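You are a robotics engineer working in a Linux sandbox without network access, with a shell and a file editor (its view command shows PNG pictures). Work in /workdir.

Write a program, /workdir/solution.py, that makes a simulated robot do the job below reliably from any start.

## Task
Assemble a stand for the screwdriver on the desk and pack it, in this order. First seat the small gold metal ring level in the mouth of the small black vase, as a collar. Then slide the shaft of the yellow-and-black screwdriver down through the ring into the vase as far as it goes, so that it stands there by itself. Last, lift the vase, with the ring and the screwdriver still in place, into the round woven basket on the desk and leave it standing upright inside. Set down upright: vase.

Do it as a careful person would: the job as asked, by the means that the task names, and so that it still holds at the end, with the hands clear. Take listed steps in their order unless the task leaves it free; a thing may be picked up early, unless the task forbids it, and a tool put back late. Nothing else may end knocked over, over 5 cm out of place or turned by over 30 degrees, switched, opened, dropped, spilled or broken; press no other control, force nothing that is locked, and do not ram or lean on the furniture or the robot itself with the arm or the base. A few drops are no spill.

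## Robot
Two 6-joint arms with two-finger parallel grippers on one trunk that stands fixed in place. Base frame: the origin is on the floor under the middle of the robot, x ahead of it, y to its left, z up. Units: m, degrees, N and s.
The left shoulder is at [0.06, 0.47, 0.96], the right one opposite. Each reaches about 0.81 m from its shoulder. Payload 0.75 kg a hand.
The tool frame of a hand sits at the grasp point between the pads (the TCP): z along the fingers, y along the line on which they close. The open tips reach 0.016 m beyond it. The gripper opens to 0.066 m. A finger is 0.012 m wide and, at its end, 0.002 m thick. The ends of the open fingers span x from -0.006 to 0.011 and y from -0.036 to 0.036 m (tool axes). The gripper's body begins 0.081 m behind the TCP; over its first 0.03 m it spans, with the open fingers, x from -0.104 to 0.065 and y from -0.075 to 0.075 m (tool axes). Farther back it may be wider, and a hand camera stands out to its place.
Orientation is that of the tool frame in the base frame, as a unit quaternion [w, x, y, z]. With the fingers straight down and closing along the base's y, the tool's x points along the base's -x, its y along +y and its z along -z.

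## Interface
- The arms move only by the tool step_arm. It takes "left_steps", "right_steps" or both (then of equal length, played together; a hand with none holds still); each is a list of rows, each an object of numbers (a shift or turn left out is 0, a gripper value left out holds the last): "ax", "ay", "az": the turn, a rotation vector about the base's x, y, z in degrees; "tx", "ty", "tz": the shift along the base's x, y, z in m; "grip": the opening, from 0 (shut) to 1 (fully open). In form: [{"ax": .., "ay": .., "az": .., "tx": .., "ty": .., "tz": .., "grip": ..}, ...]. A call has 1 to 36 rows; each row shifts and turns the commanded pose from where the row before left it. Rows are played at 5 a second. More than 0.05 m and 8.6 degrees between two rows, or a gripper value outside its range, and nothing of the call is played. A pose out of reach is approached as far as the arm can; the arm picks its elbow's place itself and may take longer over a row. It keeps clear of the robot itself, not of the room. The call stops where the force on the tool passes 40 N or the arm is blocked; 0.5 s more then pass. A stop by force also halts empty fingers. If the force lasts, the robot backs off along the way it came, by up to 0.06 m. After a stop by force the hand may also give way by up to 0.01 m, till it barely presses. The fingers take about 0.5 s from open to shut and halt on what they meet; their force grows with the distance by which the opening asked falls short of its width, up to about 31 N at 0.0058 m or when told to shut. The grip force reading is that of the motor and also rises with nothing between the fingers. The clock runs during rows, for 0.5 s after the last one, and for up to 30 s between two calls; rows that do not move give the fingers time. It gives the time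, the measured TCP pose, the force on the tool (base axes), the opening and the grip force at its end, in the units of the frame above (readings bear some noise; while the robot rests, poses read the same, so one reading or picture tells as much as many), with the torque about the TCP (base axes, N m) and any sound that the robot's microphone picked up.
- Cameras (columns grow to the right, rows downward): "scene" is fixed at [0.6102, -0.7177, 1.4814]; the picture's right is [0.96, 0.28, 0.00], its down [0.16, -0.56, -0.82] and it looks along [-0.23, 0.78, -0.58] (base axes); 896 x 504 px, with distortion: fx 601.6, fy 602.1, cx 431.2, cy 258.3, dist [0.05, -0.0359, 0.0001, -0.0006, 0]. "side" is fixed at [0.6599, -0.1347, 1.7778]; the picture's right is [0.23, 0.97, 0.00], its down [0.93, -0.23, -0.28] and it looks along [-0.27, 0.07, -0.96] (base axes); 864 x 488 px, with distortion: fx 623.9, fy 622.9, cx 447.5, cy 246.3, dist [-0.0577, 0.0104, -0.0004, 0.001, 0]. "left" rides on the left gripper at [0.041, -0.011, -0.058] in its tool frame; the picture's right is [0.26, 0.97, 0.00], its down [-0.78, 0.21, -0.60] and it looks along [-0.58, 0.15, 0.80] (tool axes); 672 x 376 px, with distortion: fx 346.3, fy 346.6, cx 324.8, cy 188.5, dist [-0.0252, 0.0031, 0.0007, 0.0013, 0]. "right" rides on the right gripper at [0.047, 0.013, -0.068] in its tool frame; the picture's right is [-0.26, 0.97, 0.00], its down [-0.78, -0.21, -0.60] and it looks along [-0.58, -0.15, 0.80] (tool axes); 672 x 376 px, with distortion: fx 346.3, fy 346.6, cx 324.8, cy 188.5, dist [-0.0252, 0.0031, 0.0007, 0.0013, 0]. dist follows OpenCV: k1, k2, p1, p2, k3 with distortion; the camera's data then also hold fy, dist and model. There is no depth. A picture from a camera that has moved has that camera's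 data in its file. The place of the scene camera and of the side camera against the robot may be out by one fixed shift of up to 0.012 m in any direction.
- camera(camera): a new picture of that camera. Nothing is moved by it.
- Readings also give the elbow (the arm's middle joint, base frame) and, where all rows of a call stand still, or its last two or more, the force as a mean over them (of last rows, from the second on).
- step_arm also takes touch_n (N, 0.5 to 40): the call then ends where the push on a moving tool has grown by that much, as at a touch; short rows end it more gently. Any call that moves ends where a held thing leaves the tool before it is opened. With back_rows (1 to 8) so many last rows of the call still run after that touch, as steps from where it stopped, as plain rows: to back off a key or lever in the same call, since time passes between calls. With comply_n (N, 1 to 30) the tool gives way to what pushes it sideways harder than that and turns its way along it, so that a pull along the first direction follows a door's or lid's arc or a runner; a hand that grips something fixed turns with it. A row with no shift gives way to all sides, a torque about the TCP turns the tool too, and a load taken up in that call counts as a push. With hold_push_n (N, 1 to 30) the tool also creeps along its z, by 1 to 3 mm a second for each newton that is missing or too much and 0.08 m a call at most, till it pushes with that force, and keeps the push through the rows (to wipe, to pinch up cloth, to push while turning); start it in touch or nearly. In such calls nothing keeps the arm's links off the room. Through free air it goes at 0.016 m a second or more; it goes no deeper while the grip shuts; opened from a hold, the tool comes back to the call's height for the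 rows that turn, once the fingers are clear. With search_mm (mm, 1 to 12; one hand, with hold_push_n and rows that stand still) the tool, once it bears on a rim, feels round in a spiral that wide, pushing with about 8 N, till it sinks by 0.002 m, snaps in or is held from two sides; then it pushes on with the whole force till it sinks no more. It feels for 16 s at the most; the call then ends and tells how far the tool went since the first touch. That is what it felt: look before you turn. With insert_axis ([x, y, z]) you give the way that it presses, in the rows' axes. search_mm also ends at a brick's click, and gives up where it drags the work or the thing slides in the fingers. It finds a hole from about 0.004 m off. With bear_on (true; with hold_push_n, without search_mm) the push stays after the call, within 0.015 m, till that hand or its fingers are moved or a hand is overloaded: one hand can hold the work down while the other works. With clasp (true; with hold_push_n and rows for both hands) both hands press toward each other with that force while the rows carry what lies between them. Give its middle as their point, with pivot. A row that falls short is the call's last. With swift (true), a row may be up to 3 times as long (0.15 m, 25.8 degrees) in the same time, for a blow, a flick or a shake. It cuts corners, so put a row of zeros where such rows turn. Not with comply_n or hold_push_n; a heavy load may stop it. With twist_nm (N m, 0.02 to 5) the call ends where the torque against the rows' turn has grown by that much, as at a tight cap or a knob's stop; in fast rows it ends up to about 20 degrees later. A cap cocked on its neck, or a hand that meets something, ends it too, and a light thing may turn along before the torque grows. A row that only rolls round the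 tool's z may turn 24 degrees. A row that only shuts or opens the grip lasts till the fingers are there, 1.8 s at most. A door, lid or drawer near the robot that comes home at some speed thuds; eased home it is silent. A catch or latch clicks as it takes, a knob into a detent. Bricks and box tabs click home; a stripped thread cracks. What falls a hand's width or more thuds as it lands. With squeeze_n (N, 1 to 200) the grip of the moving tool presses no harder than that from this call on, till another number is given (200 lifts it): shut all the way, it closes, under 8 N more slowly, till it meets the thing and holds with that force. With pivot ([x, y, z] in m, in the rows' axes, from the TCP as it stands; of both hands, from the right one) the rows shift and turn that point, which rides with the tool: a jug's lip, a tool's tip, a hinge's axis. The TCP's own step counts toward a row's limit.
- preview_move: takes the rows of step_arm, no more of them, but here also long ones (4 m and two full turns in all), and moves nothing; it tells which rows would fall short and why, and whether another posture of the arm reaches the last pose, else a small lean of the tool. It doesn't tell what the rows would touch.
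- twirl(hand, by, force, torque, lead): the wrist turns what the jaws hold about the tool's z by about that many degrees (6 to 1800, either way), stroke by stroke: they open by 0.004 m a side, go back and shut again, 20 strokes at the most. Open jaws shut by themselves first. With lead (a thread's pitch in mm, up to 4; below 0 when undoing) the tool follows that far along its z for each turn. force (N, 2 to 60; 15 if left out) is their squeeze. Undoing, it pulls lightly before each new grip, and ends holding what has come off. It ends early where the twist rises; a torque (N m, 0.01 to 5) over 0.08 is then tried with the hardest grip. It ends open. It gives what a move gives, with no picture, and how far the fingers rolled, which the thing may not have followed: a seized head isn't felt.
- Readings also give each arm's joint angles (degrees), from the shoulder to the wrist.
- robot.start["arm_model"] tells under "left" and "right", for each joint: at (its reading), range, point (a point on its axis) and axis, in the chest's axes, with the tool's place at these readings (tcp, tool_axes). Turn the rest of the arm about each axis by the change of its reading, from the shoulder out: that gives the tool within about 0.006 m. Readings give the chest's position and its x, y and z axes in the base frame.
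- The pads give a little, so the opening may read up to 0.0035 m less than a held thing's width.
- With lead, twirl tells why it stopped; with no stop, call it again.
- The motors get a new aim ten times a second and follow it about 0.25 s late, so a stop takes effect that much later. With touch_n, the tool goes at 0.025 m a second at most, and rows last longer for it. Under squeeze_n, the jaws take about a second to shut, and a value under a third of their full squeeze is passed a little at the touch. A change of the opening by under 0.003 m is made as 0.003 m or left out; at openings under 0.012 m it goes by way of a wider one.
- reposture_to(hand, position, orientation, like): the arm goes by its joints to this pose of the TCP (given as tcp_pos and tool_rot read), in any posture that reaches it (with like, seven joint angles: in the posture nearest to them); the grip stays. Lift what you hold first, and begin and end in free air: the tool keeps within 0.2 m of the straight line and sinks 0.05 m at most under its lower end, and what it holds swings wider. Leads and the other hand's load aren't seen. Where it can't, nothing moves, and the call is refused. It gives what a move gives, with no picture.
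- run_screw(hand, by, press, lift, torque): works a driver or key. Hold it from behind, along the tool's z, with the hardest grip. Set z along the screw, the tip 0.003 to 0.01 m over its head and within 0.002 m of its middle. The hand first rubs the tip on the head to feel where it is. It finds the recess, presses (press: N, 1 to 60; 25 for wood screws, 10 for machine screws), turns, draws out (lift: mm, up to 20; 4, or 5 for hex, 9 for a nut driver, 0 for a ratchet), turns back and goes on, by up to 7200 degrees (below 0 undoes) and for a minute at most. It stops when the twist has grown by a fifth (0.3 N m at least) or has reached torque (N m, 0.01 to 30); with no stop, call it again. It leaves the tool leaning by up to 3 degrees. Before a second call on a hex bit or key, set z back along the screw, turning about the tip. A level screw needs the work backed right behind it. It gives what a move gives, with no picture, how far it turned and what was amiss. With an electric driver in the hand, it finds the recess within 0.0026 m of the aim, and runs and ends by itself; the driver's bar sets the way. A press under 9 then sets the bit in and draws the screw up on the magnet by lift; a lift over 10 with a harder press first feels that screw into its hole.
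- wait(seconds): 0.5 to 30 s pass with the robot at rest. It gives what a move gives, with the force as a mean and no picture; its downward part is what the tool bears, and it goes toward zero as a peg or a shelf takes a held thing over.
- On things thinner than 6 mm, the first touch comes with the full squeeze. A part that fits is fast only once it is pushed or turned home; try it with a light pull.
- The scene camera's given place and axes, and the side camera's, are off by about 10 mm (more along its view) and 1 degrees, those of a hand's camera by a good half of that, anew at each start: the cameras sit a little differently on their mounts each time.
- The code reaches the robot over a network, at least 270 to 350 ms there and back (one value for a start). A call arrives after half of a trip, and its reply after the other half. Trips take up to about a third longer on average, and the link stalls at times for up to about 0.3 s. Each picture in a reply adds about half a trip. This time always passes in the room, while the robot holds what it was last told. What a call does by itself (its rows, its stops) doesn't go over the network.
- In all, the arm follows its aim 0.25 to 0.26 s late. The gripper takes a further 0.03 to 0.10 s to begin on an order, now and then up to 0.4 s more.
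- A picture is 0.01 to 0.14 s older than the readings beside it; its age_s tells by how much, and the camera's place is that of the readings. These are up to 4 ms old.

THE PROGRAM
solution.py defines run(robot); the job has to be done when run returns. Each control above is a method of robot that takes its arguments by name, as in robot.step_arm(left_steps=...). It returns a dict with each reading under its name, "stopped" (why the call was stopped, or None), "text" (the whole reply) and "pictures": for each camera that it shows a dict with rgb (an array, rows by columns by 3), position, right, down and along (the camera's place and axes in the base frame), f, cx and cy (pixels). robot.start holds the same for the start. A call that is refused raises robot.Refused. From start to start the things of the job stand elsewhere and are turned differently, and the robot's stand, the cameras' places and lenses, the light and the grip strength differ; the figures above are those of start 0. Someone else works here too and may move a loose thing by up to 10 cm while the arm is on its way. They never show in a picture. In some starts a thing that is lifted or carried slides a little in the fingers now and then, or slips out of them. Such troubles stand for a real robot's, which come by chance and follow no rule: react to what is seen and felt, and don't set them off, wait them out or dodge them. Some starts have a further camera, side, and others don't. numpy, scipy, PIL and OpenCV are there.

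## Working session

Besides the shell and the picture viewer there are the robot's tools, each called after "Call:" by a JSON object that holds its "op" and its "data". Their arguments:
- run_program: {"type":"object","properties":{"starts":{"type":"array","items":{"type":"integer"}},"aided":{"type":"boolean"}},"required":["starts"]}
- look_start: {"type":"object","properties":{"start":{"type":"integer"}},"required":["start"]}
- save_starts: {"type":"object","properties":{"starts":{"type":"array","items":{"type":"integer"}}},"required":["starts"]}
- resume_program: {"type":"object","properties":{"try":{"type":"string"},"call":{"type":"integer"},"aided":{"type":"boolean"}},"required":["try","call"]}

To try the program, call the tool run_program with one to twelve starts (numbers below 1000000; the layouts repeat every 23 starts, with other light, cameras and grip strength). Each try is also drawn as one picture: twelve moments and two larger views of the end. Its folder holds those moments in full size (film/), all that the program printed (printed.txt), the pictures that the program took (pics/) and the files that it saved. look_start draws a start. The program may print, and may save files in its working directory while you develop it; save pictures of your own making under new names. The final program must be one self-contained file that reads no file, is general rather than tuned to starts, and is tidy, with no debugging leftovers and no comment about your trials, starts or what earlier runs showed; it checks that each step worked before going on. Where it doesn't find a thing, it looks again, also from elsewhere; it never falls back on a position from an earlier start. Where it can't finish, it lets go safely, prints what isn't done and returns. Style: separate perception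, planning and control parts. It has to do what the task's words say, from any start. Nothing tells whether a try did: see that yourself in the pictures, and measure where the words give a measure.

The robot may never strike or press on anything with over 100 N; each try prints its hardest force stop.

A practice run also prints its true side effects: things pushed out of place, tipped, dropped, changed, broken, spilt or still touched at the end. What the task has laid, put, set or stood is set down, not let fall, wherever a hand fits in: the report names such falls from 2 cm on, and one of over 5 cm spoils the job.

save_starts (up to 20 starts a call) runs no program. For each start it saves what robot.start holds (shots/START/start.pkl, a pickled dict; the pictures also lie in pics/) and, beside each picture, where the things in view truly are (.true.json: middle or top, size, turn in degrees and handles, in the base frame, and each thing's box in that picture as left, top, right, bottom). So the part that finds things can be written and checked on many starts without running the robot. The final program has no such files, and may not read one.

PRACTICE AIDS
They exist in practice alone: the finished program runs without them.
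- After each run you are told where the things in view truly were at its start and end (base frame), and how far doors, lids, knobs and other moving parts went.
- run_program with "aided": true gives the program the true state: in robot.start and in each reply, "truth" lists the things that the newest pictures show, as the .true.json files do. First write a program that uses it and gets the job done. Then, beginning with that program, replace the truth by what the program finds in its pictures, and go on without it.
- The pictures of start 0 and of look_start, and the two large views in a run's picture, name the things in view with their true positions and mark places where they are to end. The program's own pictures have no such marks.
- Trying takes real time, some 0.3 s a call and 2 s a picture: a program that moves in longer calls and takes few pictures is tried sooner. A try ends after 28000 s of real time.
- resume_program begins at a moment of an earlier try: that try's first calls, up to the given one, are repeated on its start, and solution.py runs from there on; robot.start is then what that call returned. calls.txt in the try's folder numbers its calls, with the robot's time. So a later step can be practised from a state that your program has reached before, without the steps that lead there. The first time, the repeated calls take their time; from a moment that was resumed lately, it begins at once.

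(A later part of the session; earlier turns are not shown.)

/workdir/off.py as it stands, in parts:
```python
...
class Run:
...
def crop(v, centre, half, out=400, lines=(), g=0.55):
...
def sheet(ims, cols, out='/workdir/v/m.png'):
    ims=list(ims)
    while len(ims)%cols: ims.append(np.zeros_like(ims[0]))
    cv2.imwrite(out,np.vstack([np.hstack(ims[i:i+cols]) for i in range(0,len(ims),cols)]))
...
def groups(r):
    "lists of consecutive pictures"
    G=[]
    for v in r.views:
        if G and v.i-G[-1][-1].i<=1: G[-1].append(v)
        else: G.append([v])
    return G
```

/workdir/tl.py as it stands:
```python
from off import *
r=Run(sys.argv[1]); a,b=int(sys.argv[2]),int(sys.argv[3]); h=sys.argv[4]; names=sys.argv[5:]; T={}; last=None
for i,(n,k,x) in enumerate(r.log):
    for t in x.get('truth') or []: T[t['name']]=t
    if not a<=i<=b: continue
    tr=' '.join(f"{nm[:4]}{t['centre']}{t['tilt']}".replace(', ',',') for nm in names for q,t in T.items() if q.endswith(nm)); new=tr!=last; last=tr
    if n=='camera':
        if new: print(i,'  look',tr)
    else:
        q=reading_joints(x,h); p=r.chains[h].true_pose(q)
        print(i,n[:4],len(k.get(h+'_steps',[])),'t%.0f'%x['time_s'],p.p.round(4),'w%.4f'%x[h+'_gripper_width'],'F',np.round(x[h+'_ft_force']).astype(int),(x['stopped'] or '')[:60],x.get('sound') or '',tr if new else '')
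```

View /workdir/runs/030_start44/film.png

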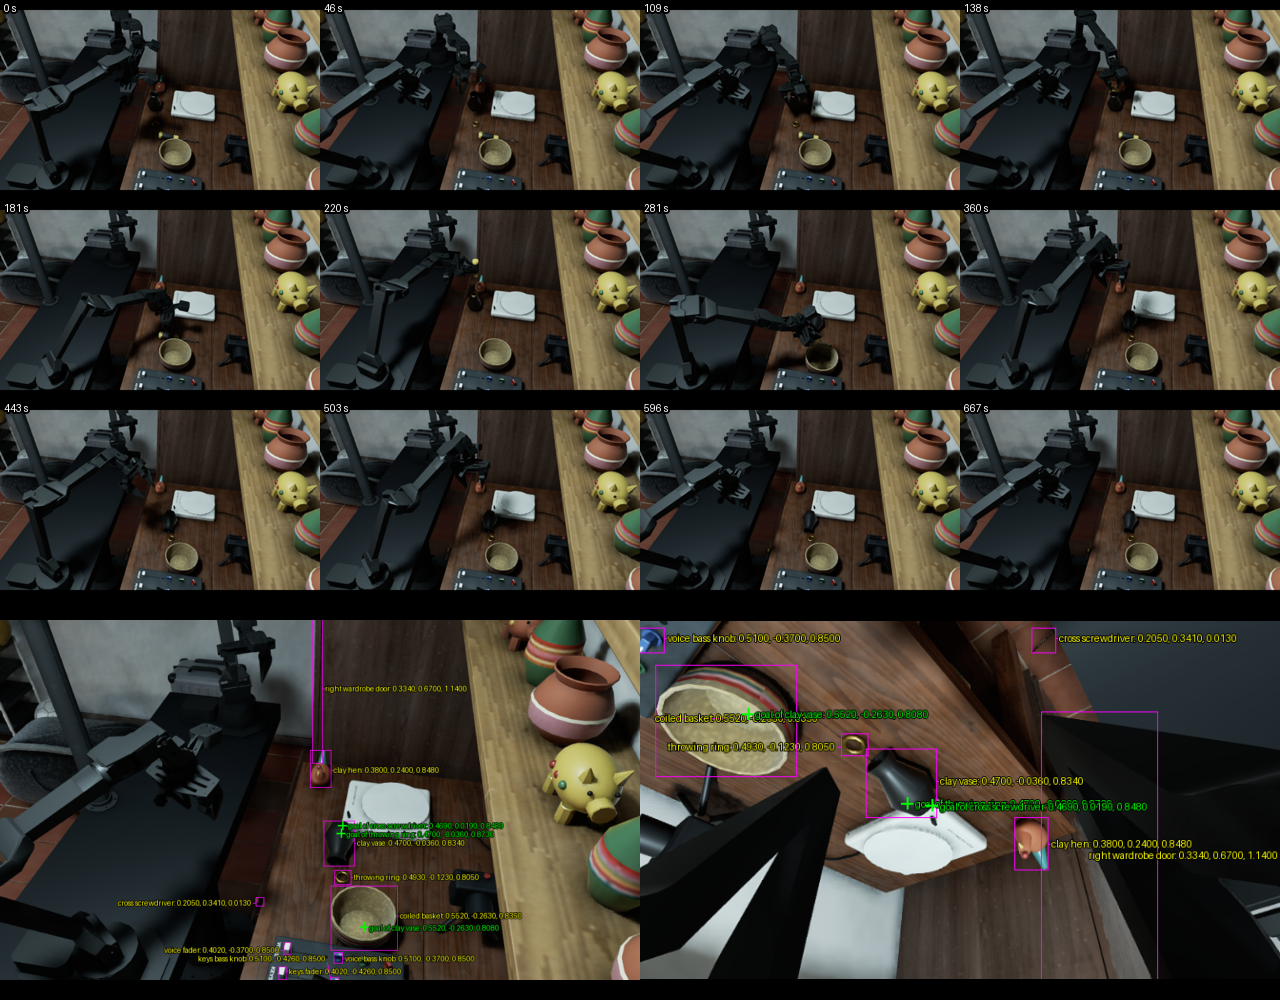

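```bash
cd /workdir && python3 - <<'E'
from off import *
r=Run('030_start44'); G=[g for g in groups(r) if 170<g[0].i<182]
ims=[]
for g in G: ims+=[crop(v,np.array([.37,.085,.93]),.15,380) for v in g]
sheet(ims,len(G[0]))
print(r.log[177][2]['text'][-900:]); print([round(x.get('tz',0),3) for x in r.log[177][1]['right_steps']])
E
python3 tl.py 030_start42 122 128 left driver;  python3 tl.py 030_start42 122 128 right driver; python3 tl.py 030_start45 121 127 right driver; python3 tl.py 030_start43 190 210 right vase;  python3 tl.py 030_start56 170 192 right vase
```

```text
time_s: 270.0
left_tcp_pos: [0.1729, 0.2545, 1.1198]
left_tool_rot: [0.087, 0.455, 0.884, -0.061]
left_ft_force: [1.0, -1.1, 0.6]
left_torque: [0.02, 0.0, -0.02]
left_gripper_width: 0.0655
left_grasp_force: 0.0
left_joint angles: [62.3, -28.8, 0.0, 106.6, 0.0, 90.0, 7.8]
left_elbow: [0.0172, 0.552, 1.252]
right_tcp_pos: [0.3685, 0.0811, 0.9901]
right_tool_rot: [0.432, -0.416, 0.754, 0.268]
right_ft_force: [-0.7, 0.0, -10.4]
right_torque: [0.33, -0.24, 0.01]
right_gripper_width: 0.023
right_grasp_force: 28.8
right_joint angles: [60.8, 25.2, 0.0, 88.2, -1.9, 5.6, 4.8]
right_elbow: [0.149, -0.311, 1.2061]
right joints allow a turn about the tool's z of: [180.0, -190.0]
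chest position: [0.0, -0.0001, 0.9601]
chest axes: [[1.0, 0.0, 0.0], [0.0, 1.0, 0.0], [0.0, 0.0, 1.0]]
[0.042, 0.018, 0.018, 0.018, 0.018, 0.009, 0.0]
122 step 0 t186 [0.1814 0.2514 1.1192] w0.0656 F [ 4 -5  2]   driv[0.48,-0.02,0.815]0
123 step 0 t188 [0.1814 0.2514 1.1192] w0.0656 F [ 4 -5  2]   
124 step 0 t189 [0.1814 0.2514 1.1192] w0.0656 F [ 4 -4  2]   
125 step 0 t191 [0.1814 0.2514 1.1192] w0.0656 F [ 0  1 -2] stopped in row 6 (right hand): the held thing left the tool;  driv[0.466,-0.024,0.815]22
126 repo 0 t192 [0.1814 0.2514 1.1192] w0.0656 F [-1  0 -1]   
127 step 0 t198 [0.1817 0.2516 1.1192] w0.0656 F [ 0  0 -2]   
122 step 3 t186 [ 0.4404 -0.0181  0.8207] w0.0449 F [-12 -17   2]   driv[0.48,-0.02,0.815]0
123 step 2 t188 [ 0.4406 -0.019   0.8182] w0.0449 F [1 2 2]   
124 step 2 t189 [ 0.4403 -0.0195  0.8171] w0.0303 F [-2 -2  4]   
125 step 9 t191 [ 0.4134 -0.0184  0.9042] w0.0000 F [-1 -2  0] stopped in row 6 (right hand): the held thing left the tool;  driv[0.466,-0.024,0.815]22
126 repo 0 t192 [ 0.4136 -0.0181  0.9042] w0.0000 F [ 6 10  2]   
127 step 25 t198 [ 0.4014 -0.018   0.9425] w0.0000 F [ 0 -2 -8]   
121 step 3 t201 [ 0.4568 -0.0226  0.8203] w0.0450 F [-14 -19   2]   driv[0.48,-0.02,0.815]0
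122 step 2 t202 [ 0.4564 -0.0232  0.8187] w0.0450 F [4 6 4]   
123 step 2 t203 [ 0.4559 -0.0238  0.8181] w0.0252 F [ -6 -11   2]   driv[0.48,-0.019,0.815]1
124 step 9 t206 [ 0.4146 -0.0223  0.9422] w0.0000 F [-3 -4 -2] stopped in row 8 (right hand): the held thing left the tool;  driv[0.428,-0.013,0.815]22
125 repo 0 t207 [ 0.4147 -0.0227  0.9423] w0.0000 F [ 2  0 -2]   
126 step 4 t209 [ 0.4148 -0.0231  0.9394] w0.0000 F [14 24  3]   
190   look vase[0.37,0.08,0.855]0
192 step 3 t279 [0.3753 0.0911 0.8946] w0.0659 F [ -9 -16   3]   
193 step 2 t281 [0.3766 0.0914 0.8949] w0.0432 F [-4 -8  5]   vase[0.372,0.079,0.855]0
194 step 8 t283 [0.3756 0.0898 0.9832] w0.0432 F [  2   0 -14]   vase[0.364,0.082,0.944]1
195   look vase[0.365,0.082,0.945]1
196   look vase[0.366,0.081,0.945]0
197   look vase[0.367,0.08,0.945]0
198   look vase[0.368,0.08,0.946]0
199 step 26 t294 [ 0.5143 -0.2352  0.9917] w0.0432 F [16  9 -5]   vase[0.501,-0.248,0.952]0
204 step 7 t300 [ 0.5121 -0.234   0.9235] w0.0432 F [3 0 5]   vase[0.498,-0.243,0.883]2
207   look vase[0.498,-0.243,0.882]2
209 step 2 t306 [ 0.5116 -0.2342  0.909 ] w0.0432 F [-10  -4   3]   vase[0.497,-0.243,0.869]1
210 step 2 t307 [ 0.5166 -0.2336  0.9137] w0.0432 F [-11  -4   2]   vase[0.503,-0.242,0.873]1
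170 step 3 t269 [0.3693 0.1271 0.8926] w0.0659 F [ -8 -17   3]   vase[0.37,0.13,0.855]0
171 step 2 t270 [0.3719 0.1258 0.8924] w0.0659 F [-10 -16   3]   
172 step 2 t272 [0.3721 0.1267 0.893 ] w0.0451 F [-4 -9  5]   vase[0.371,0.13,0.856]0
173 step 8 t275 [0.3765 0.1242 0.9779] w0.0429 F [  1   0 -12]   vase[0.372,0.129,0.937]4
174   look vase[0.372,0.129,0.938]4
175   look vase[0.371,0.129,0.938]4
176   look vase[0.371,0.13,0.939]4
178 step 24 t285 [ 0.461  -0.1906  0.9902] w0.0429 F [12 11 -6]   vase[0.464,-0.188,0.951]1
182   look vase[0.463,-0.189,0.951]1
183 step 7 t292 [ 0.4553 -0.1933  0.919 ] w0.0429 F [2 2 5]   vase[0.459,-0.19,0.879]2
185   look vase[0.458,-0.19,0.879]2
187   look vase[0.458,-0.19,0.879]1
188 step 2 t298 [ 0.4548 -0.1926  0.9099] w0.0429 F [1 1 5]   vase[0.459,-0.189,0.87]2
189 step 6 t300 [ 0.4561 -0.1939  0.9007] w0.0429 F [0 2 8]   vase[0.46,-0.189,0.861]3
190 step 2 t301 [ 0.456  -0.1935  0.901 ] w0.0659 F [-3  0  6]   vase[0.462,-0.189,0.86]0
191 step 7 t304 [ 0.3936 -0.2438  0.9378] w0.0659 F [ 10   8 -10]   
192 step 17 t308 [ 0.2054 -0.2621  1.1215] w0.0659 F [ 2  1 -8]   
```

View /workdir/v/m.png

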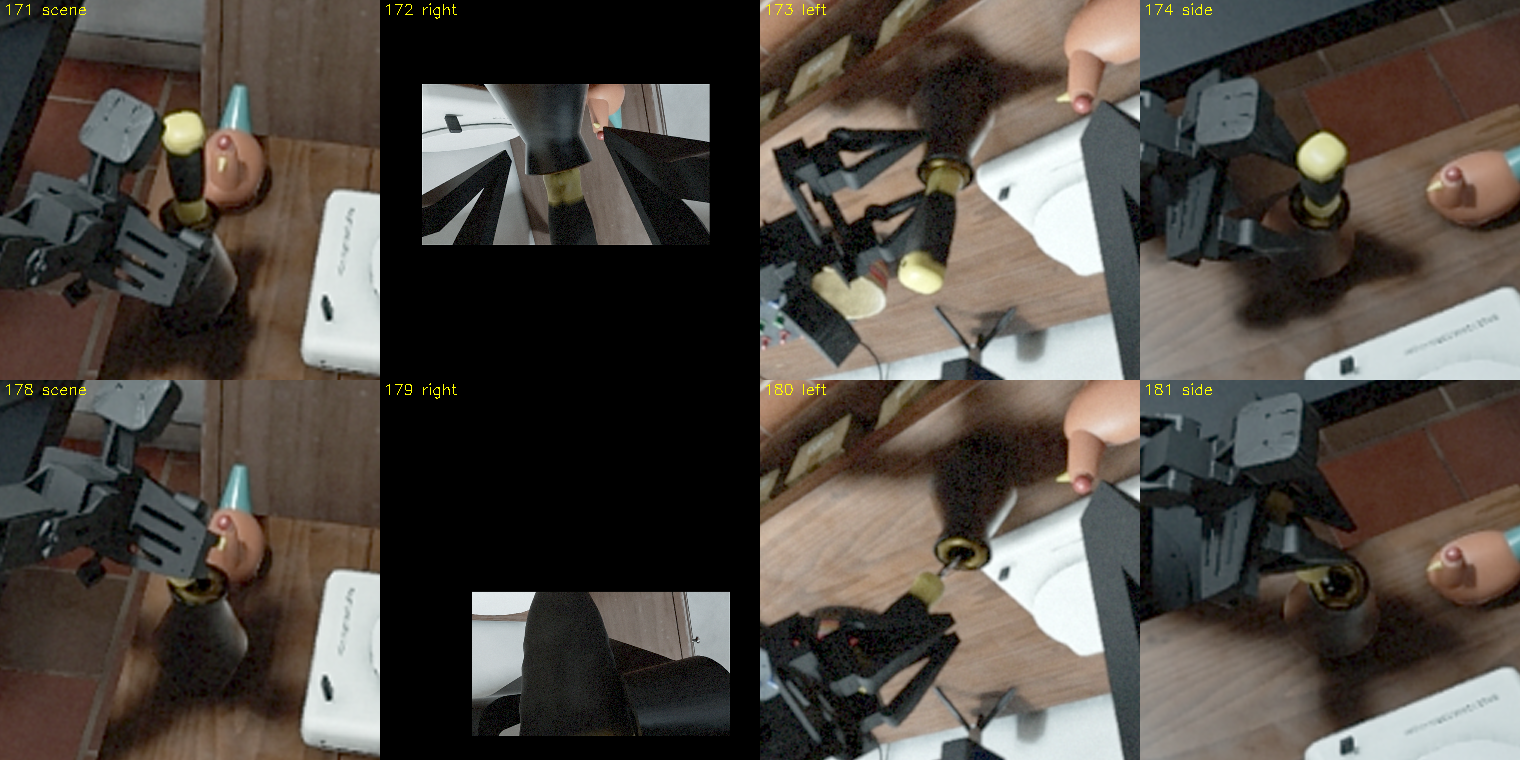

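```bash
cd /workdir && wc -l src/*.py && cat src/60_job.py
```

```text
  282 src/10_geometry.py
  156 src/20_calibration.py
  278 src/30_perception.py
   47 src/35_clutter.py
  194 src/38_scene.py
  203 src/40_planning.py
  170 src/50_control.py
  319 src/60_job.py
 1649 total
# ======================================================================================
# The job
# ======================================================================================

WIDTHS = {RING: (0.036, 0.045), DRIVER: (0.02, 0.037), VASE: (0.034, 0.052)}  # openings that mean a good grip
SQUEEZE = {RING: 20, DRIVER: 200, VASE: 200}
LEVEL, ASKEW = np.radians([6, 20])
STEPS = {RING: "seating the ring level in the vase's mouth", DRIVER: "standing the screwdriver in the vase",
         VASE: "standing the vase in the basket"}
MOST_SETBACKS, MOST_REPEATS = 16, 5


def required(way, purpose):
    if way is None:
        raise Setback(f"there is no way to {purpose}")
    return way


class Job:
    """Does the three steps in their order, and looks before and after each."""

    def __init__(self, robot):
        self.link = Link(robot)
        chains = {hand: Chain(robot.start, hand) for hand in HANDS}
        self.calibration = Calibration(chains, robot.start["pictures"])
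        self.arms = {hand: Arm(self.link, hand, chains[hand]) for hand in HANDS}
        self.scene = Scene(self.link, self.calibration)
        self.planner = Planner(self.arms, self.scene)
        self.retreat = None  # the working arm, the pose where it is clear again, and its free axis
        self.origins = {}
        self.presses, self.ring_is_level, self.checked = 0, False, False

    # Deciding what comes next

    def work(self):
        """Takes step after step. After a setback it draws back and goes on from how things then stand."""
        setbacks = []
        while len(setbacks) < MOST_SETBACKS and all(setbacks.count(one) < MOST_REPEATS for one in setbacks):
            try:
                self.recover()
                while not self.checked:
                    self.step()
                print("Done: the vase stands in the basket, with the ring and the screwdriver in place.")
                return
            except Setback as setback:
                print(f"Setback: {setback}.")
                setbacks.append(str(setback))
        self.give_up()

    def is_done(self, solid):
        return self.scene.at_home(solid) and (solid is not RING or self.ring_is_level)

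    def holder(self):
        return next((arm for arm in self.arms.values() if self.scene.load(arm)), None)

    def step(self):
        holder = self.holder()
        due = next((solid for solid in STEPS if not self.is_done(solid)), None)
        if self.scene.clutter is None:
            self.get_bearings()
        elif self.scene.lost:
            self.find()
        elif holder and self.scene.load(holder) is due:
            {RING: self.seat_ring, DRIVER: self.stand_driver, VASE: self.pack_vase}[due](holder)
        elif holder:
            self.put_back(holder)
        elif due is RING and self.scene.at_home(RING):
            self.level_ring()
        elif due:
            self.take(due)
        else:
            self.check_result()

    def recover(self):
        """Notes whether the load has been lost, and gets the working hand clear."""
        if self.load_is_gone():
            self.scene.lose(self.scene.load(self.holder()))
        self.withdraw()

    def give_up(self):
        """Sets down what is held, clears the hands away as far as that works, and tells what is left to do."""
        for action in (self.recover, lambda: self.holder() and self.put_back(self.holder()), self.park_all):
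            try:
                action()
            except Setback as setback:
                print(f"Setback: {setback}.")
        for solid, step in STEPS.items():
            if not self.is_done(solid):
                print(f"Not done: {step}.")
        if all(map(self.is_done, STEPS)):
            print("Not done: the final check.")

    # Getting about

    def park(self, arm):
        goal = np.radians(PARK[arm.hand])
        if np.abs(arm.joints - goal).max() > 0.1:
            arm.follow(self.planner.route(arm, goal), None if self.scene.load(arm) else FULL_OPENING)

    def park_all(self, but=None):
        for arm in self.arms.values():
            if arm is not but and self.scene.load(arm) is not VASE:
                self.park(arm)

    def enter(self, way, opening=None):
        """Clears the other arm away and brings this one to the start of its way."""
        self.park_all(but=way.arm)
        start = shifted(way.goal, way.back)
        if self.scene.load(way.arm) is VASE:
            rise = start.p[2] - way.arm.pose.p[2]
            if rise > 0.015:
                way.arm.slide(shifted(way.arm.pose, rise * UP), pace=0.01, free_axis=UP)
            way.arm.slide(start, pace=0.015, free_axis=UP)
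        else:
            way.arm.follow(self.planner.route(way.arm, way.entry), opening)
        self.retreat = (way.arm, start, way.free_axis)

    def withdraw(self):
        if self.retreat:
            (arm, pose, free_axis), self.retreat = self.retreat, None
            arm.slide(pose, free_axis=free_axis)

    # Looking

    def get_bearings(self):
        """Looks the desk over from many places with both hands, calibrates, and finds what is where."""
        views = []
        for hand in ("left", "right"):
            self.arms[hand].swing(np.radians(PARK[hand]))
        for hand in ("right", "left"):
            for angles in SURVEY[hand]:
                self.arms[hand].swing(np.radians(angles), pace=0.04)
                views += self.scene.look(hand)
            self.arms[hand].swing(np.radians(PARK[hand]), pace=0.04)
        latest = self.scene.look()
        views += [View(name, picture, self.link.robot.start) for name, picture in self.link.robot.start["pictures"].items()]
        matches = self.calibration.fit(views + latest)
        if min(matches[hand] for hand in HANDS) < 100:
            raise Setback("the pictures of the desk do not agree well enough")
        self.scene.find(latest)
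        self.scene.find(views + latest)
        self.scene.clutter = Clutter(views + latest, self.scene.bodies())

    def find(self):
        """Looks for what is lost from where the arms wait, and then with each empty hand from above the desk."""
        self.park_all()
        views = self.scene.look()
        self.scene.find(views)
        if self.scene.lost:
            self.scene.lose_all()
            self.scene.find(views)
        for arm in self.arms.values():
            if self.scene.lost and self.scene.carriers.get(VASE) in self.arms.values():
                self.put_back(self.holder())
                self.park_all()
            if self.scene.lost and not self.scene.load(arm):
                for angles in SURVEY[arm.hand]:
                    arm.follow(self.planner.route(arm, np.radians(angles + RAISED)))
                    views = self.scene.look(arm.hand) + views
                self.park(arm)
                self.scene.find(views)
        if self.scene.lost:
            raise Setback(" and ".join(sorted(f"the {solid.name}" for solid in self.scene.lost)) + " cannot be found")
        if self.scene.at_home(DRIVER):
            self.scene.confirm(DRIVER, views)

    def watch(self):
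        """Checks that the load is still held and that nothing has been moved. Returns the views by camera."""
        views = self.scene.look()
        if self.load_is_gone():
            raise Setback(f"the {self.scene.load(self.holder()).name} is no longer held")
        self.scene.follow(views)
        return {view.name: view for view in views}

    def check_result(self):
        self.park_all()
        views = self.scene.look()
        self.scene.follow(views)
        self.scene.confirm(VASE, views)
        self.scene.confirm(DRIVER, views)
        self.checked = True

    # Taking and letting go

    def load_is_gone(self):
        holder = self.holder()
        return holder is not None and holder.opening < 0.5 * WIDTHS[self.scene.load(holder)][0]

    def take(self, solid):
        """Comes closer in stages with a look at each, grips the thing and lifts it."""
        plan = {RING: self.planner.take_ring, DRIVER: self.planner.take_driver, VASE: self.planner.take_vase}[solid]
        way = required(plan(), f"take the {solid.name}")
        arm, hold = way.arm, compose(inverse(self.scene.pose(solid)), way.goal)
        self.enter(way, OPENINGS[solid])
        self.watch()
        for share in (0.55, 0.25):
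            arm.slide(shifted(compose(self.scene.pose(solid), hold), share * way.back), free_axis=way.free_axis)
            self.watch()
        pose = self.origins[solid] = self.scene.pose(solid)
        arm.settle(compose(pose, hold), 0.0012 if solid is RING else 0.002, way.free_axis)
        arm.grip(0.0, SQUEEZE[solid], burdened=solid is VASE)
        if not WIDTHS[solid][0] < arm.opening < WIDTHS[solid][1]:
            arm.grip(OPENINGS[solid])
            self.scene.lose(solid)
            raise Setback(f"the fingers did not get a good grip on the {solid.name}")
        aside = arm.pose.R[:, 1] * (arm.pose.R[:, 1] @ (arm.pose.p - compose(pose, hold).p))
        self.scene.note(solid, shifted(pose, aside), arm)
        self.retreat = (arm, shifted(arm.pose, VASE_LIFT if solid is VASE else way.back), way.free_axis)
        self.withdraw()
        self.watch()

    def let_go(self, way, opening, carrier, back):
        """Opens the fingers and draws them straight back from the load."""
        solid = self.scene.load(way.arm)
        self.scene.note(solid, self.scene.pose(solid), carrier)
        way.arm.grip(opening)
        self.retreat = (way.arm, shifted(way.arm.pose, -back * way.arm.pose.R[:, 2]), way.free_axis)
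        self.withdraw()

    def put_back(self, arm):
        """Sets the load down on the desk again, to be found and taken afresh."""
        solid = self.scene.load(arm)
        way = required(self.planner.put_back(arm, self.origins[solid]), f"put the {solid.name} back")
        self.enter(way)
        arm.settle(shifted(way.goal, 0.008 * UP), 0.002, way.free_axis)
        arm.slide(shifted(way.goal, -0.001 * UP), pace=0.003, free_axis=way.free_axis)
        self.let_go(way, OPENINGS[solid], None, 0.09)
        self.scene.lose(solid)

    def bring(self, arm, plan):
        """Carries the load to the start of the way to its home. Without such a way it is put back."""
        solid = self.scene.load(arm)
        way = plan(arm, inverse(self.scene.places[solid]))
        if way is None:
            self.put_back(arm)
        self.enter(required(way, f"bring the {solid.name} to the {SEATS[solid].home.name} as it is held"))
        return way

    # The three steps

    def seat_ring(self, arm):
        way = self.bring(arm, self.planner.put_ring)

        def aim(offset):
            return self.planner.upright(arm, self.scene.pose(VASE).p + UP * (VASE.height + 0.003) + offset)

        for offset in (0.45 * way.back, 0.009 * UP):
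            self.watch()
            arm.settle(aim(offset), 0.002)
        own = [self.watch()[arm.hand]]
        self.scene.follow_in_hand(RING, own)
        mouth = self.scene.fit_on_desk(VASE, self.scene.pose(VASE), own)
        if mouth.score > 2 * LEAST_SCORE[VASE]:
            self.scene.note(VASE, mouth.pose, None)
        arm.settle(aim(0.003 * UP), 0.001)
        self.presses, self.ring_is_level = 0, False
        self.let_go(way, 0.048, VASE, 0.05)
        self.scene.confirm(RING, self.scene.look())

    def level_ring(self):
        """Presses the ring home with both fingertips, one of them following its high side down."""
        ring = self.scene.pose(RING)
        tilt = lean(ring)
        across = np.arctan2(ring.R[1, 2], ring.R[0, 2]) + np.pi / 2
        yaws = across + np.arange(0, 2 * np.pi, np.pi if tilt > LEVEL else np.pi / 6)
        way = required(self.planner.press_ring(yaws), "press the ring home")
        arm, hold = way.arm, compose(inverse(self.scene.pose(VASE)), way.goal)
        self.enter(way, 2 * RING_RADIUS * np.cos(tilt) - 0.002)
        self.watch()

        def aim(height):
            return shifted(compose(self.scene.pose(VASE), hold), height * UP)

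        arm.settle(aim(RING_RADIUS * np.sin(tilt) + 0.005))
        for angle in np.arange(tilt - 0.25, 0.15, -0.25):
            arm.slide(aim(RING_RADIUS * np.sin(angle)), pace=0.002, opening=2 * RING_RADIUS * np.cos(angle) - 0.002)
        arm.slide(aim(-0.005), pace=0.002, opening=2 * RING_RADIUS - 0.003)
        self.withdraw()
        self.presses += 1
        self.scene.confirm(RING, self.scene.look())
        if lean(self.scene.pose(RING)) > LEVEL * (1 + self.presses) / 2:
            raise Setback("the ring is not level yet")
        self.ring_is_level = True

    def stand_driver(self, arm):
        way = self.bring(arm, self.planner.put_driver)
        ring = self.scene.fit_at_home(RING, list(self.watch().values()))
        if ring.score < LEAST_SCORE[RING] or lean(ring.pose) > ASKEW:
            self.ring_is_level = False
            self.scene.lose(RING)
            raise Setback("the ring no longer sits level in the vase")

        def aim(height):
            return self.planner.upright(arm, self.scene.pose(VASE).p + UP * height)

        for height in (RING_SEAT + 0.02, RING_SEAT - 0.015, DRIVER_SEAT + 0.02):
            arm.settle(aim(height), 0.002)
            self.watch()
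        arm.slide(aim(DRIVER_SEAT - 0.002), pace=0.004)
        self.let_go(way, 0.06, VASE, 0.07)
        self.scene.confirm(DRIVER, self.scene.look())

    def pack_vase(self, arm):
        way = self.bring(arm, self.planner.put_vase)
        spot = compose(way.goal, self.scene.places[VASE]).p - self.scene.pose(BASKET).p

        def aim(height):
            return self.planner.upright(arm, self.scene.pose(BASKET).p + spot + UP * height)

        self.watch()
        arm.slide(aim(0.02), pace=0.015, free_axis=UP)
        self.watch()
        arm.settle(aim(0.008), 0.002, UP)
        arm.slide(aim(-0.003), pace=0.003, free_axis=UP)
        self.let_go(way, FULL_OPENING, BASKET, 0.09)


def run(robot):
    Job(robot).work()
```

```bash
cd /workdir && cat src/50_control.py
```

```text
# ======================================================================================
# Control
# ======================================================================================

# A soft joint rests behind its aim: it sags by SAG x its gravity moment, and friction holds it
# up to PLAY + PLAY_PER_LOAD x that moment to either side (degrees; moments in N m).
SAG = np.array([0.0, 0.163, 0.09, 0.73, 0.73, 0.0])
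PLAY = np.array([0.16, 0.38, 0.27, 0.16, 0.16, 0.17])
PLAY_PER_LOAD = np.array([0.0, 0.095, 0.025, 0.0, 0.0, 0.0])
TAKE_UP = np.radians([0.15, 0.2, 0.2, 0.2, 0.2, 0.2])  # the travel over which half of the play is taken up
NIMBLE = np.array([0.7, 0.25, 0.8, 1.0, 1.0, 0.3])  # how much each joint is used for the last millimetres
BURDEN = 0.4  # the mass of the vase, kg
# In a stretched arm, friction reads as nearly the force that stops a call, and more so at speed.
# With a burden, the shoulder and the elbow then turn no more than CAREFUL_ROW in a row.
STRETCHED, BENT = np.radians([65, 100])  # angles of the elbow
CAREFUL_ROW = np.radians([0.5, 1.0])


class Link:
    """The line to the robot, which keeps the newest readings."""

    def __init__(self, robot):
        self.robot = robot
        self.reading = robot.start

    def call(self, control, **arguments):
        try:
            reply = getattr(self.robot, control)(**arguments)
        except self.robot.Refused as refusal:
            raise Setback(f"{control} was refused: {refusal}") from refusal
        if "left_tcp_pos" in reply:
            self.reading = reply
        return reply

    def picture(self, camera):
        return View(camera, self.call("camera", camera=camera)["pictures"][camera], self.reading)


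class Arm:
    """Moves one hand to true poses, making up for the sag and the friction of its joints."""

    def __init__(self, link, hand, chain):
        self.link, self.hand, self.chain = link, hand, chain
        self.burdened = False
        self.synchronise()

    @property
    def joints(self):
        """The joint angles, refined with the pose reading, which is the finer of the two."""
        coarse = reading_joints(self.link.reading, self.hand)
        pose, points, axes = self.chain.links(coarse)
        jacobian = np.cross(axes, pose.p - points).T
        miss = reading_pose(self.link.reading, self.hand).p - pose.p
        return coarse + jacobian.T @ np.linalg.solve(jacobian @ jacobian.T + 0.01 * np.eye(3), miss)

    @property
    def pose(self):
        return self.chain.true_pose(self.joints)

    @property
    def opening(self):
        return self.link.reading[self.hand + "_gripper_width"]

    def synchronise(self):
        """Makes the robot's commanded pose a known one, close to where the arm stands."""
        q = self.joints
        self.push = np.zeros(6)  # each joint's place within its play, from -1 to 1
        self.command = self.chain.pose(q - self.lag(q, self.push))
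        x, y, z, w = Rotation.from_matrix(self.command.R).as_quat()
        self.link.call("reposture_to", hand=self.hand, position=self.command.p.tolist(),
                       orientation=[float(w), float(x), float(y), float(z)],
                       like=np.degrees(np.insert(q, 2, 0.0)).tolist())

    def sag_and_play(self, q):
        pose, points, axes = self.chain.links(q)
        masses = ((points[2], 0.9, 2), (points[4], 0.75, 3), (0.6 * points[4] + 0.4 * pose.p, 0.75, 5),
                  (pose.p, BURDEN * self.burdened, 5))
        moment = np.zeros(6)
        for place, mass, carriers in masses:
            moment[:carriers] += np.sum(np.cross(place - points, -9.81 * mass * UP) * axes, axis=1)[:carriers]
        return np.radians(SAG * moment), np.radians(PLAY + PLAY_PER_LOAD * np.abs(moment))

    def lag(self, q, push):
        sag, play = self.sag_and_play(q)
        return sag - push * play

    def rows(self, path, haste):
        """The rows that lead through a list of joint angles. What the lag model misses now is carried along."""
        q = self.joints
        aim = q - self.lag(q, self.push)
        expected = self.chain.pose(aim)
        shift, twist = self.command.p - expected.p, self.command.R @ expected.R.T
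        rows, length = [], 0.0
        for goal in path:
            self.push = np.clip(self.push + (goal - q) / TAKE_UP, -1, 1)
            length += np.linalg.norm(self.chain.pose(goal).p - self.chain.pose(q).p)
            q, last_aim, aim = goal, aim, goal - self.lag(goal, self.push)
            share, pose = np.exp(-length / 0.25), self.chain.pose(aim)
            command = Pose(pose.p + share * shift, turn(share * turn_vector(twist)) @ pose.R)
            step = np.r_[command.p - self.command.p, np.degrees(turn_vector(command.R @ self.command.R.T))]
            largest = haste * CAREFUL_ROW * np.interp(q[2], [STRETCHED, BENT], [1, 10])
            parts = 1 + int(max(np.linalg.norm(step[:3]) / 0.049, np.linalg.norm(step[3:]) / 8.5,
                                *np.abs(aim - last_aim)[1:3] / largest))
            rows += [dict(zip(("tx", "ty", "tz", "ax", "ay", "az"), (step / parts).tolist())) for _ in range(parts)]
            self.command = command
        return rows + [{"tz": 0.0}]

    def play(self, rows):
        """Plays rows in as many calls as it takes. Returns why they were stopped, or None."""
        for first in range(0, len(rows), 36):
            stopped = self.link.call("step_arm", **{self.hand + "_steps": rows[first:first + 36]})["stopped"]
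            if stopped:
                self.synchronise()
                return stopped
        return None

    def follow(self, path, opening=None):
        """Goes through a list of joint angles. After a stop that friction may explain it goes on with more care."""
        for haste in (1 if self.burdened else 10, 0.7, 0.4):
            rows = self.rows(path, haste)
            if opening is not None:
                rows[0]["grip"] = opening / FULL_OPENING
            stopped = self.play(rows)
            if not stopped:
                return
            if self.joints[2] > (STRETCHED + BENT) / 2:
                break
            path = path[np.argmin(np.linalg.norm(np.array(path) - self.joints, axis=1)):]
        raise Setback(f"the {self.hand} arm was {stopped}")

    def swing(self, goal, pace=0.03):
        """Goes to joint angles along a straight line in joint space."""
        start = self.joints
        travel = np.linalg.norm(self.chain.pose(goal).p - self.chain.pose(start).p)
        count = int(max(travel / pace, np.abs(goal - start).max() / (4 * pace))) + 1
        self.follow([start + (goal - start) * s for s in eased(count)])

    def slide(self, goal, pace=0.02, free_axis=None, opening=None):
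        """Goes to a true pose along a straight line."""
        q, start = self.joints, self.pose
        twist = turn_vector(goal.R @ start.R.T)
        count = int(max(np.linalg.norm(goal.p - start.p) / pace, np.linalg.norm(twist) / (4 * pace))) + 1
        path = []
        for s in eased(count):
            q = self.chain.solve(Pose(start.p + s * (goal.p - start.p), turn(s * twist) @ start.R), q, free_axis)
            if q is None:
                raise Setback(f"the {self.hand} hand cannot reach {goal.p.round(3)}")
            path.append(q)
        self.follow(path, opening)

    def nudge(self, shift):
        """Shifts the TCP by a few millimetres, mainly with the joints that have the least friction."""
        q = self.joints
        pose, points, axes = self.chain.links(q + self.chain.zero_error)
        jacobian = np.cross(axes, pose.p - points).T * NIMBLE
        self.follow([q + NIMBLE * (jacobian.T @ np.linalg.solve(jacobian @ jacobian.T + 1e-4 * np.eye(3), shift))])

    def settle(self, goal, tolerance=0.0012, free_axis=None, pace=0.02):
        """Slides to a pose, then corrects until the readings agree with its place."""
        self.slide(goal, pace, free_axis)
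        for _ in range(6):
            miss = goal.p - self.pose.p
            if np.linalg.norm(miss) < tolerance:
                break
            self.nudge(miss)

    def grip(self, opening, squeeze=200, burdened=False):
        self.burdened = burdened
        rows = [{"grip": opening / FULL_OPENING}, {"tz": 0.0}]
        self.link.call("step_arm", **{self.hand + "_steps": rows}, squeeze_n=squeeze)
```

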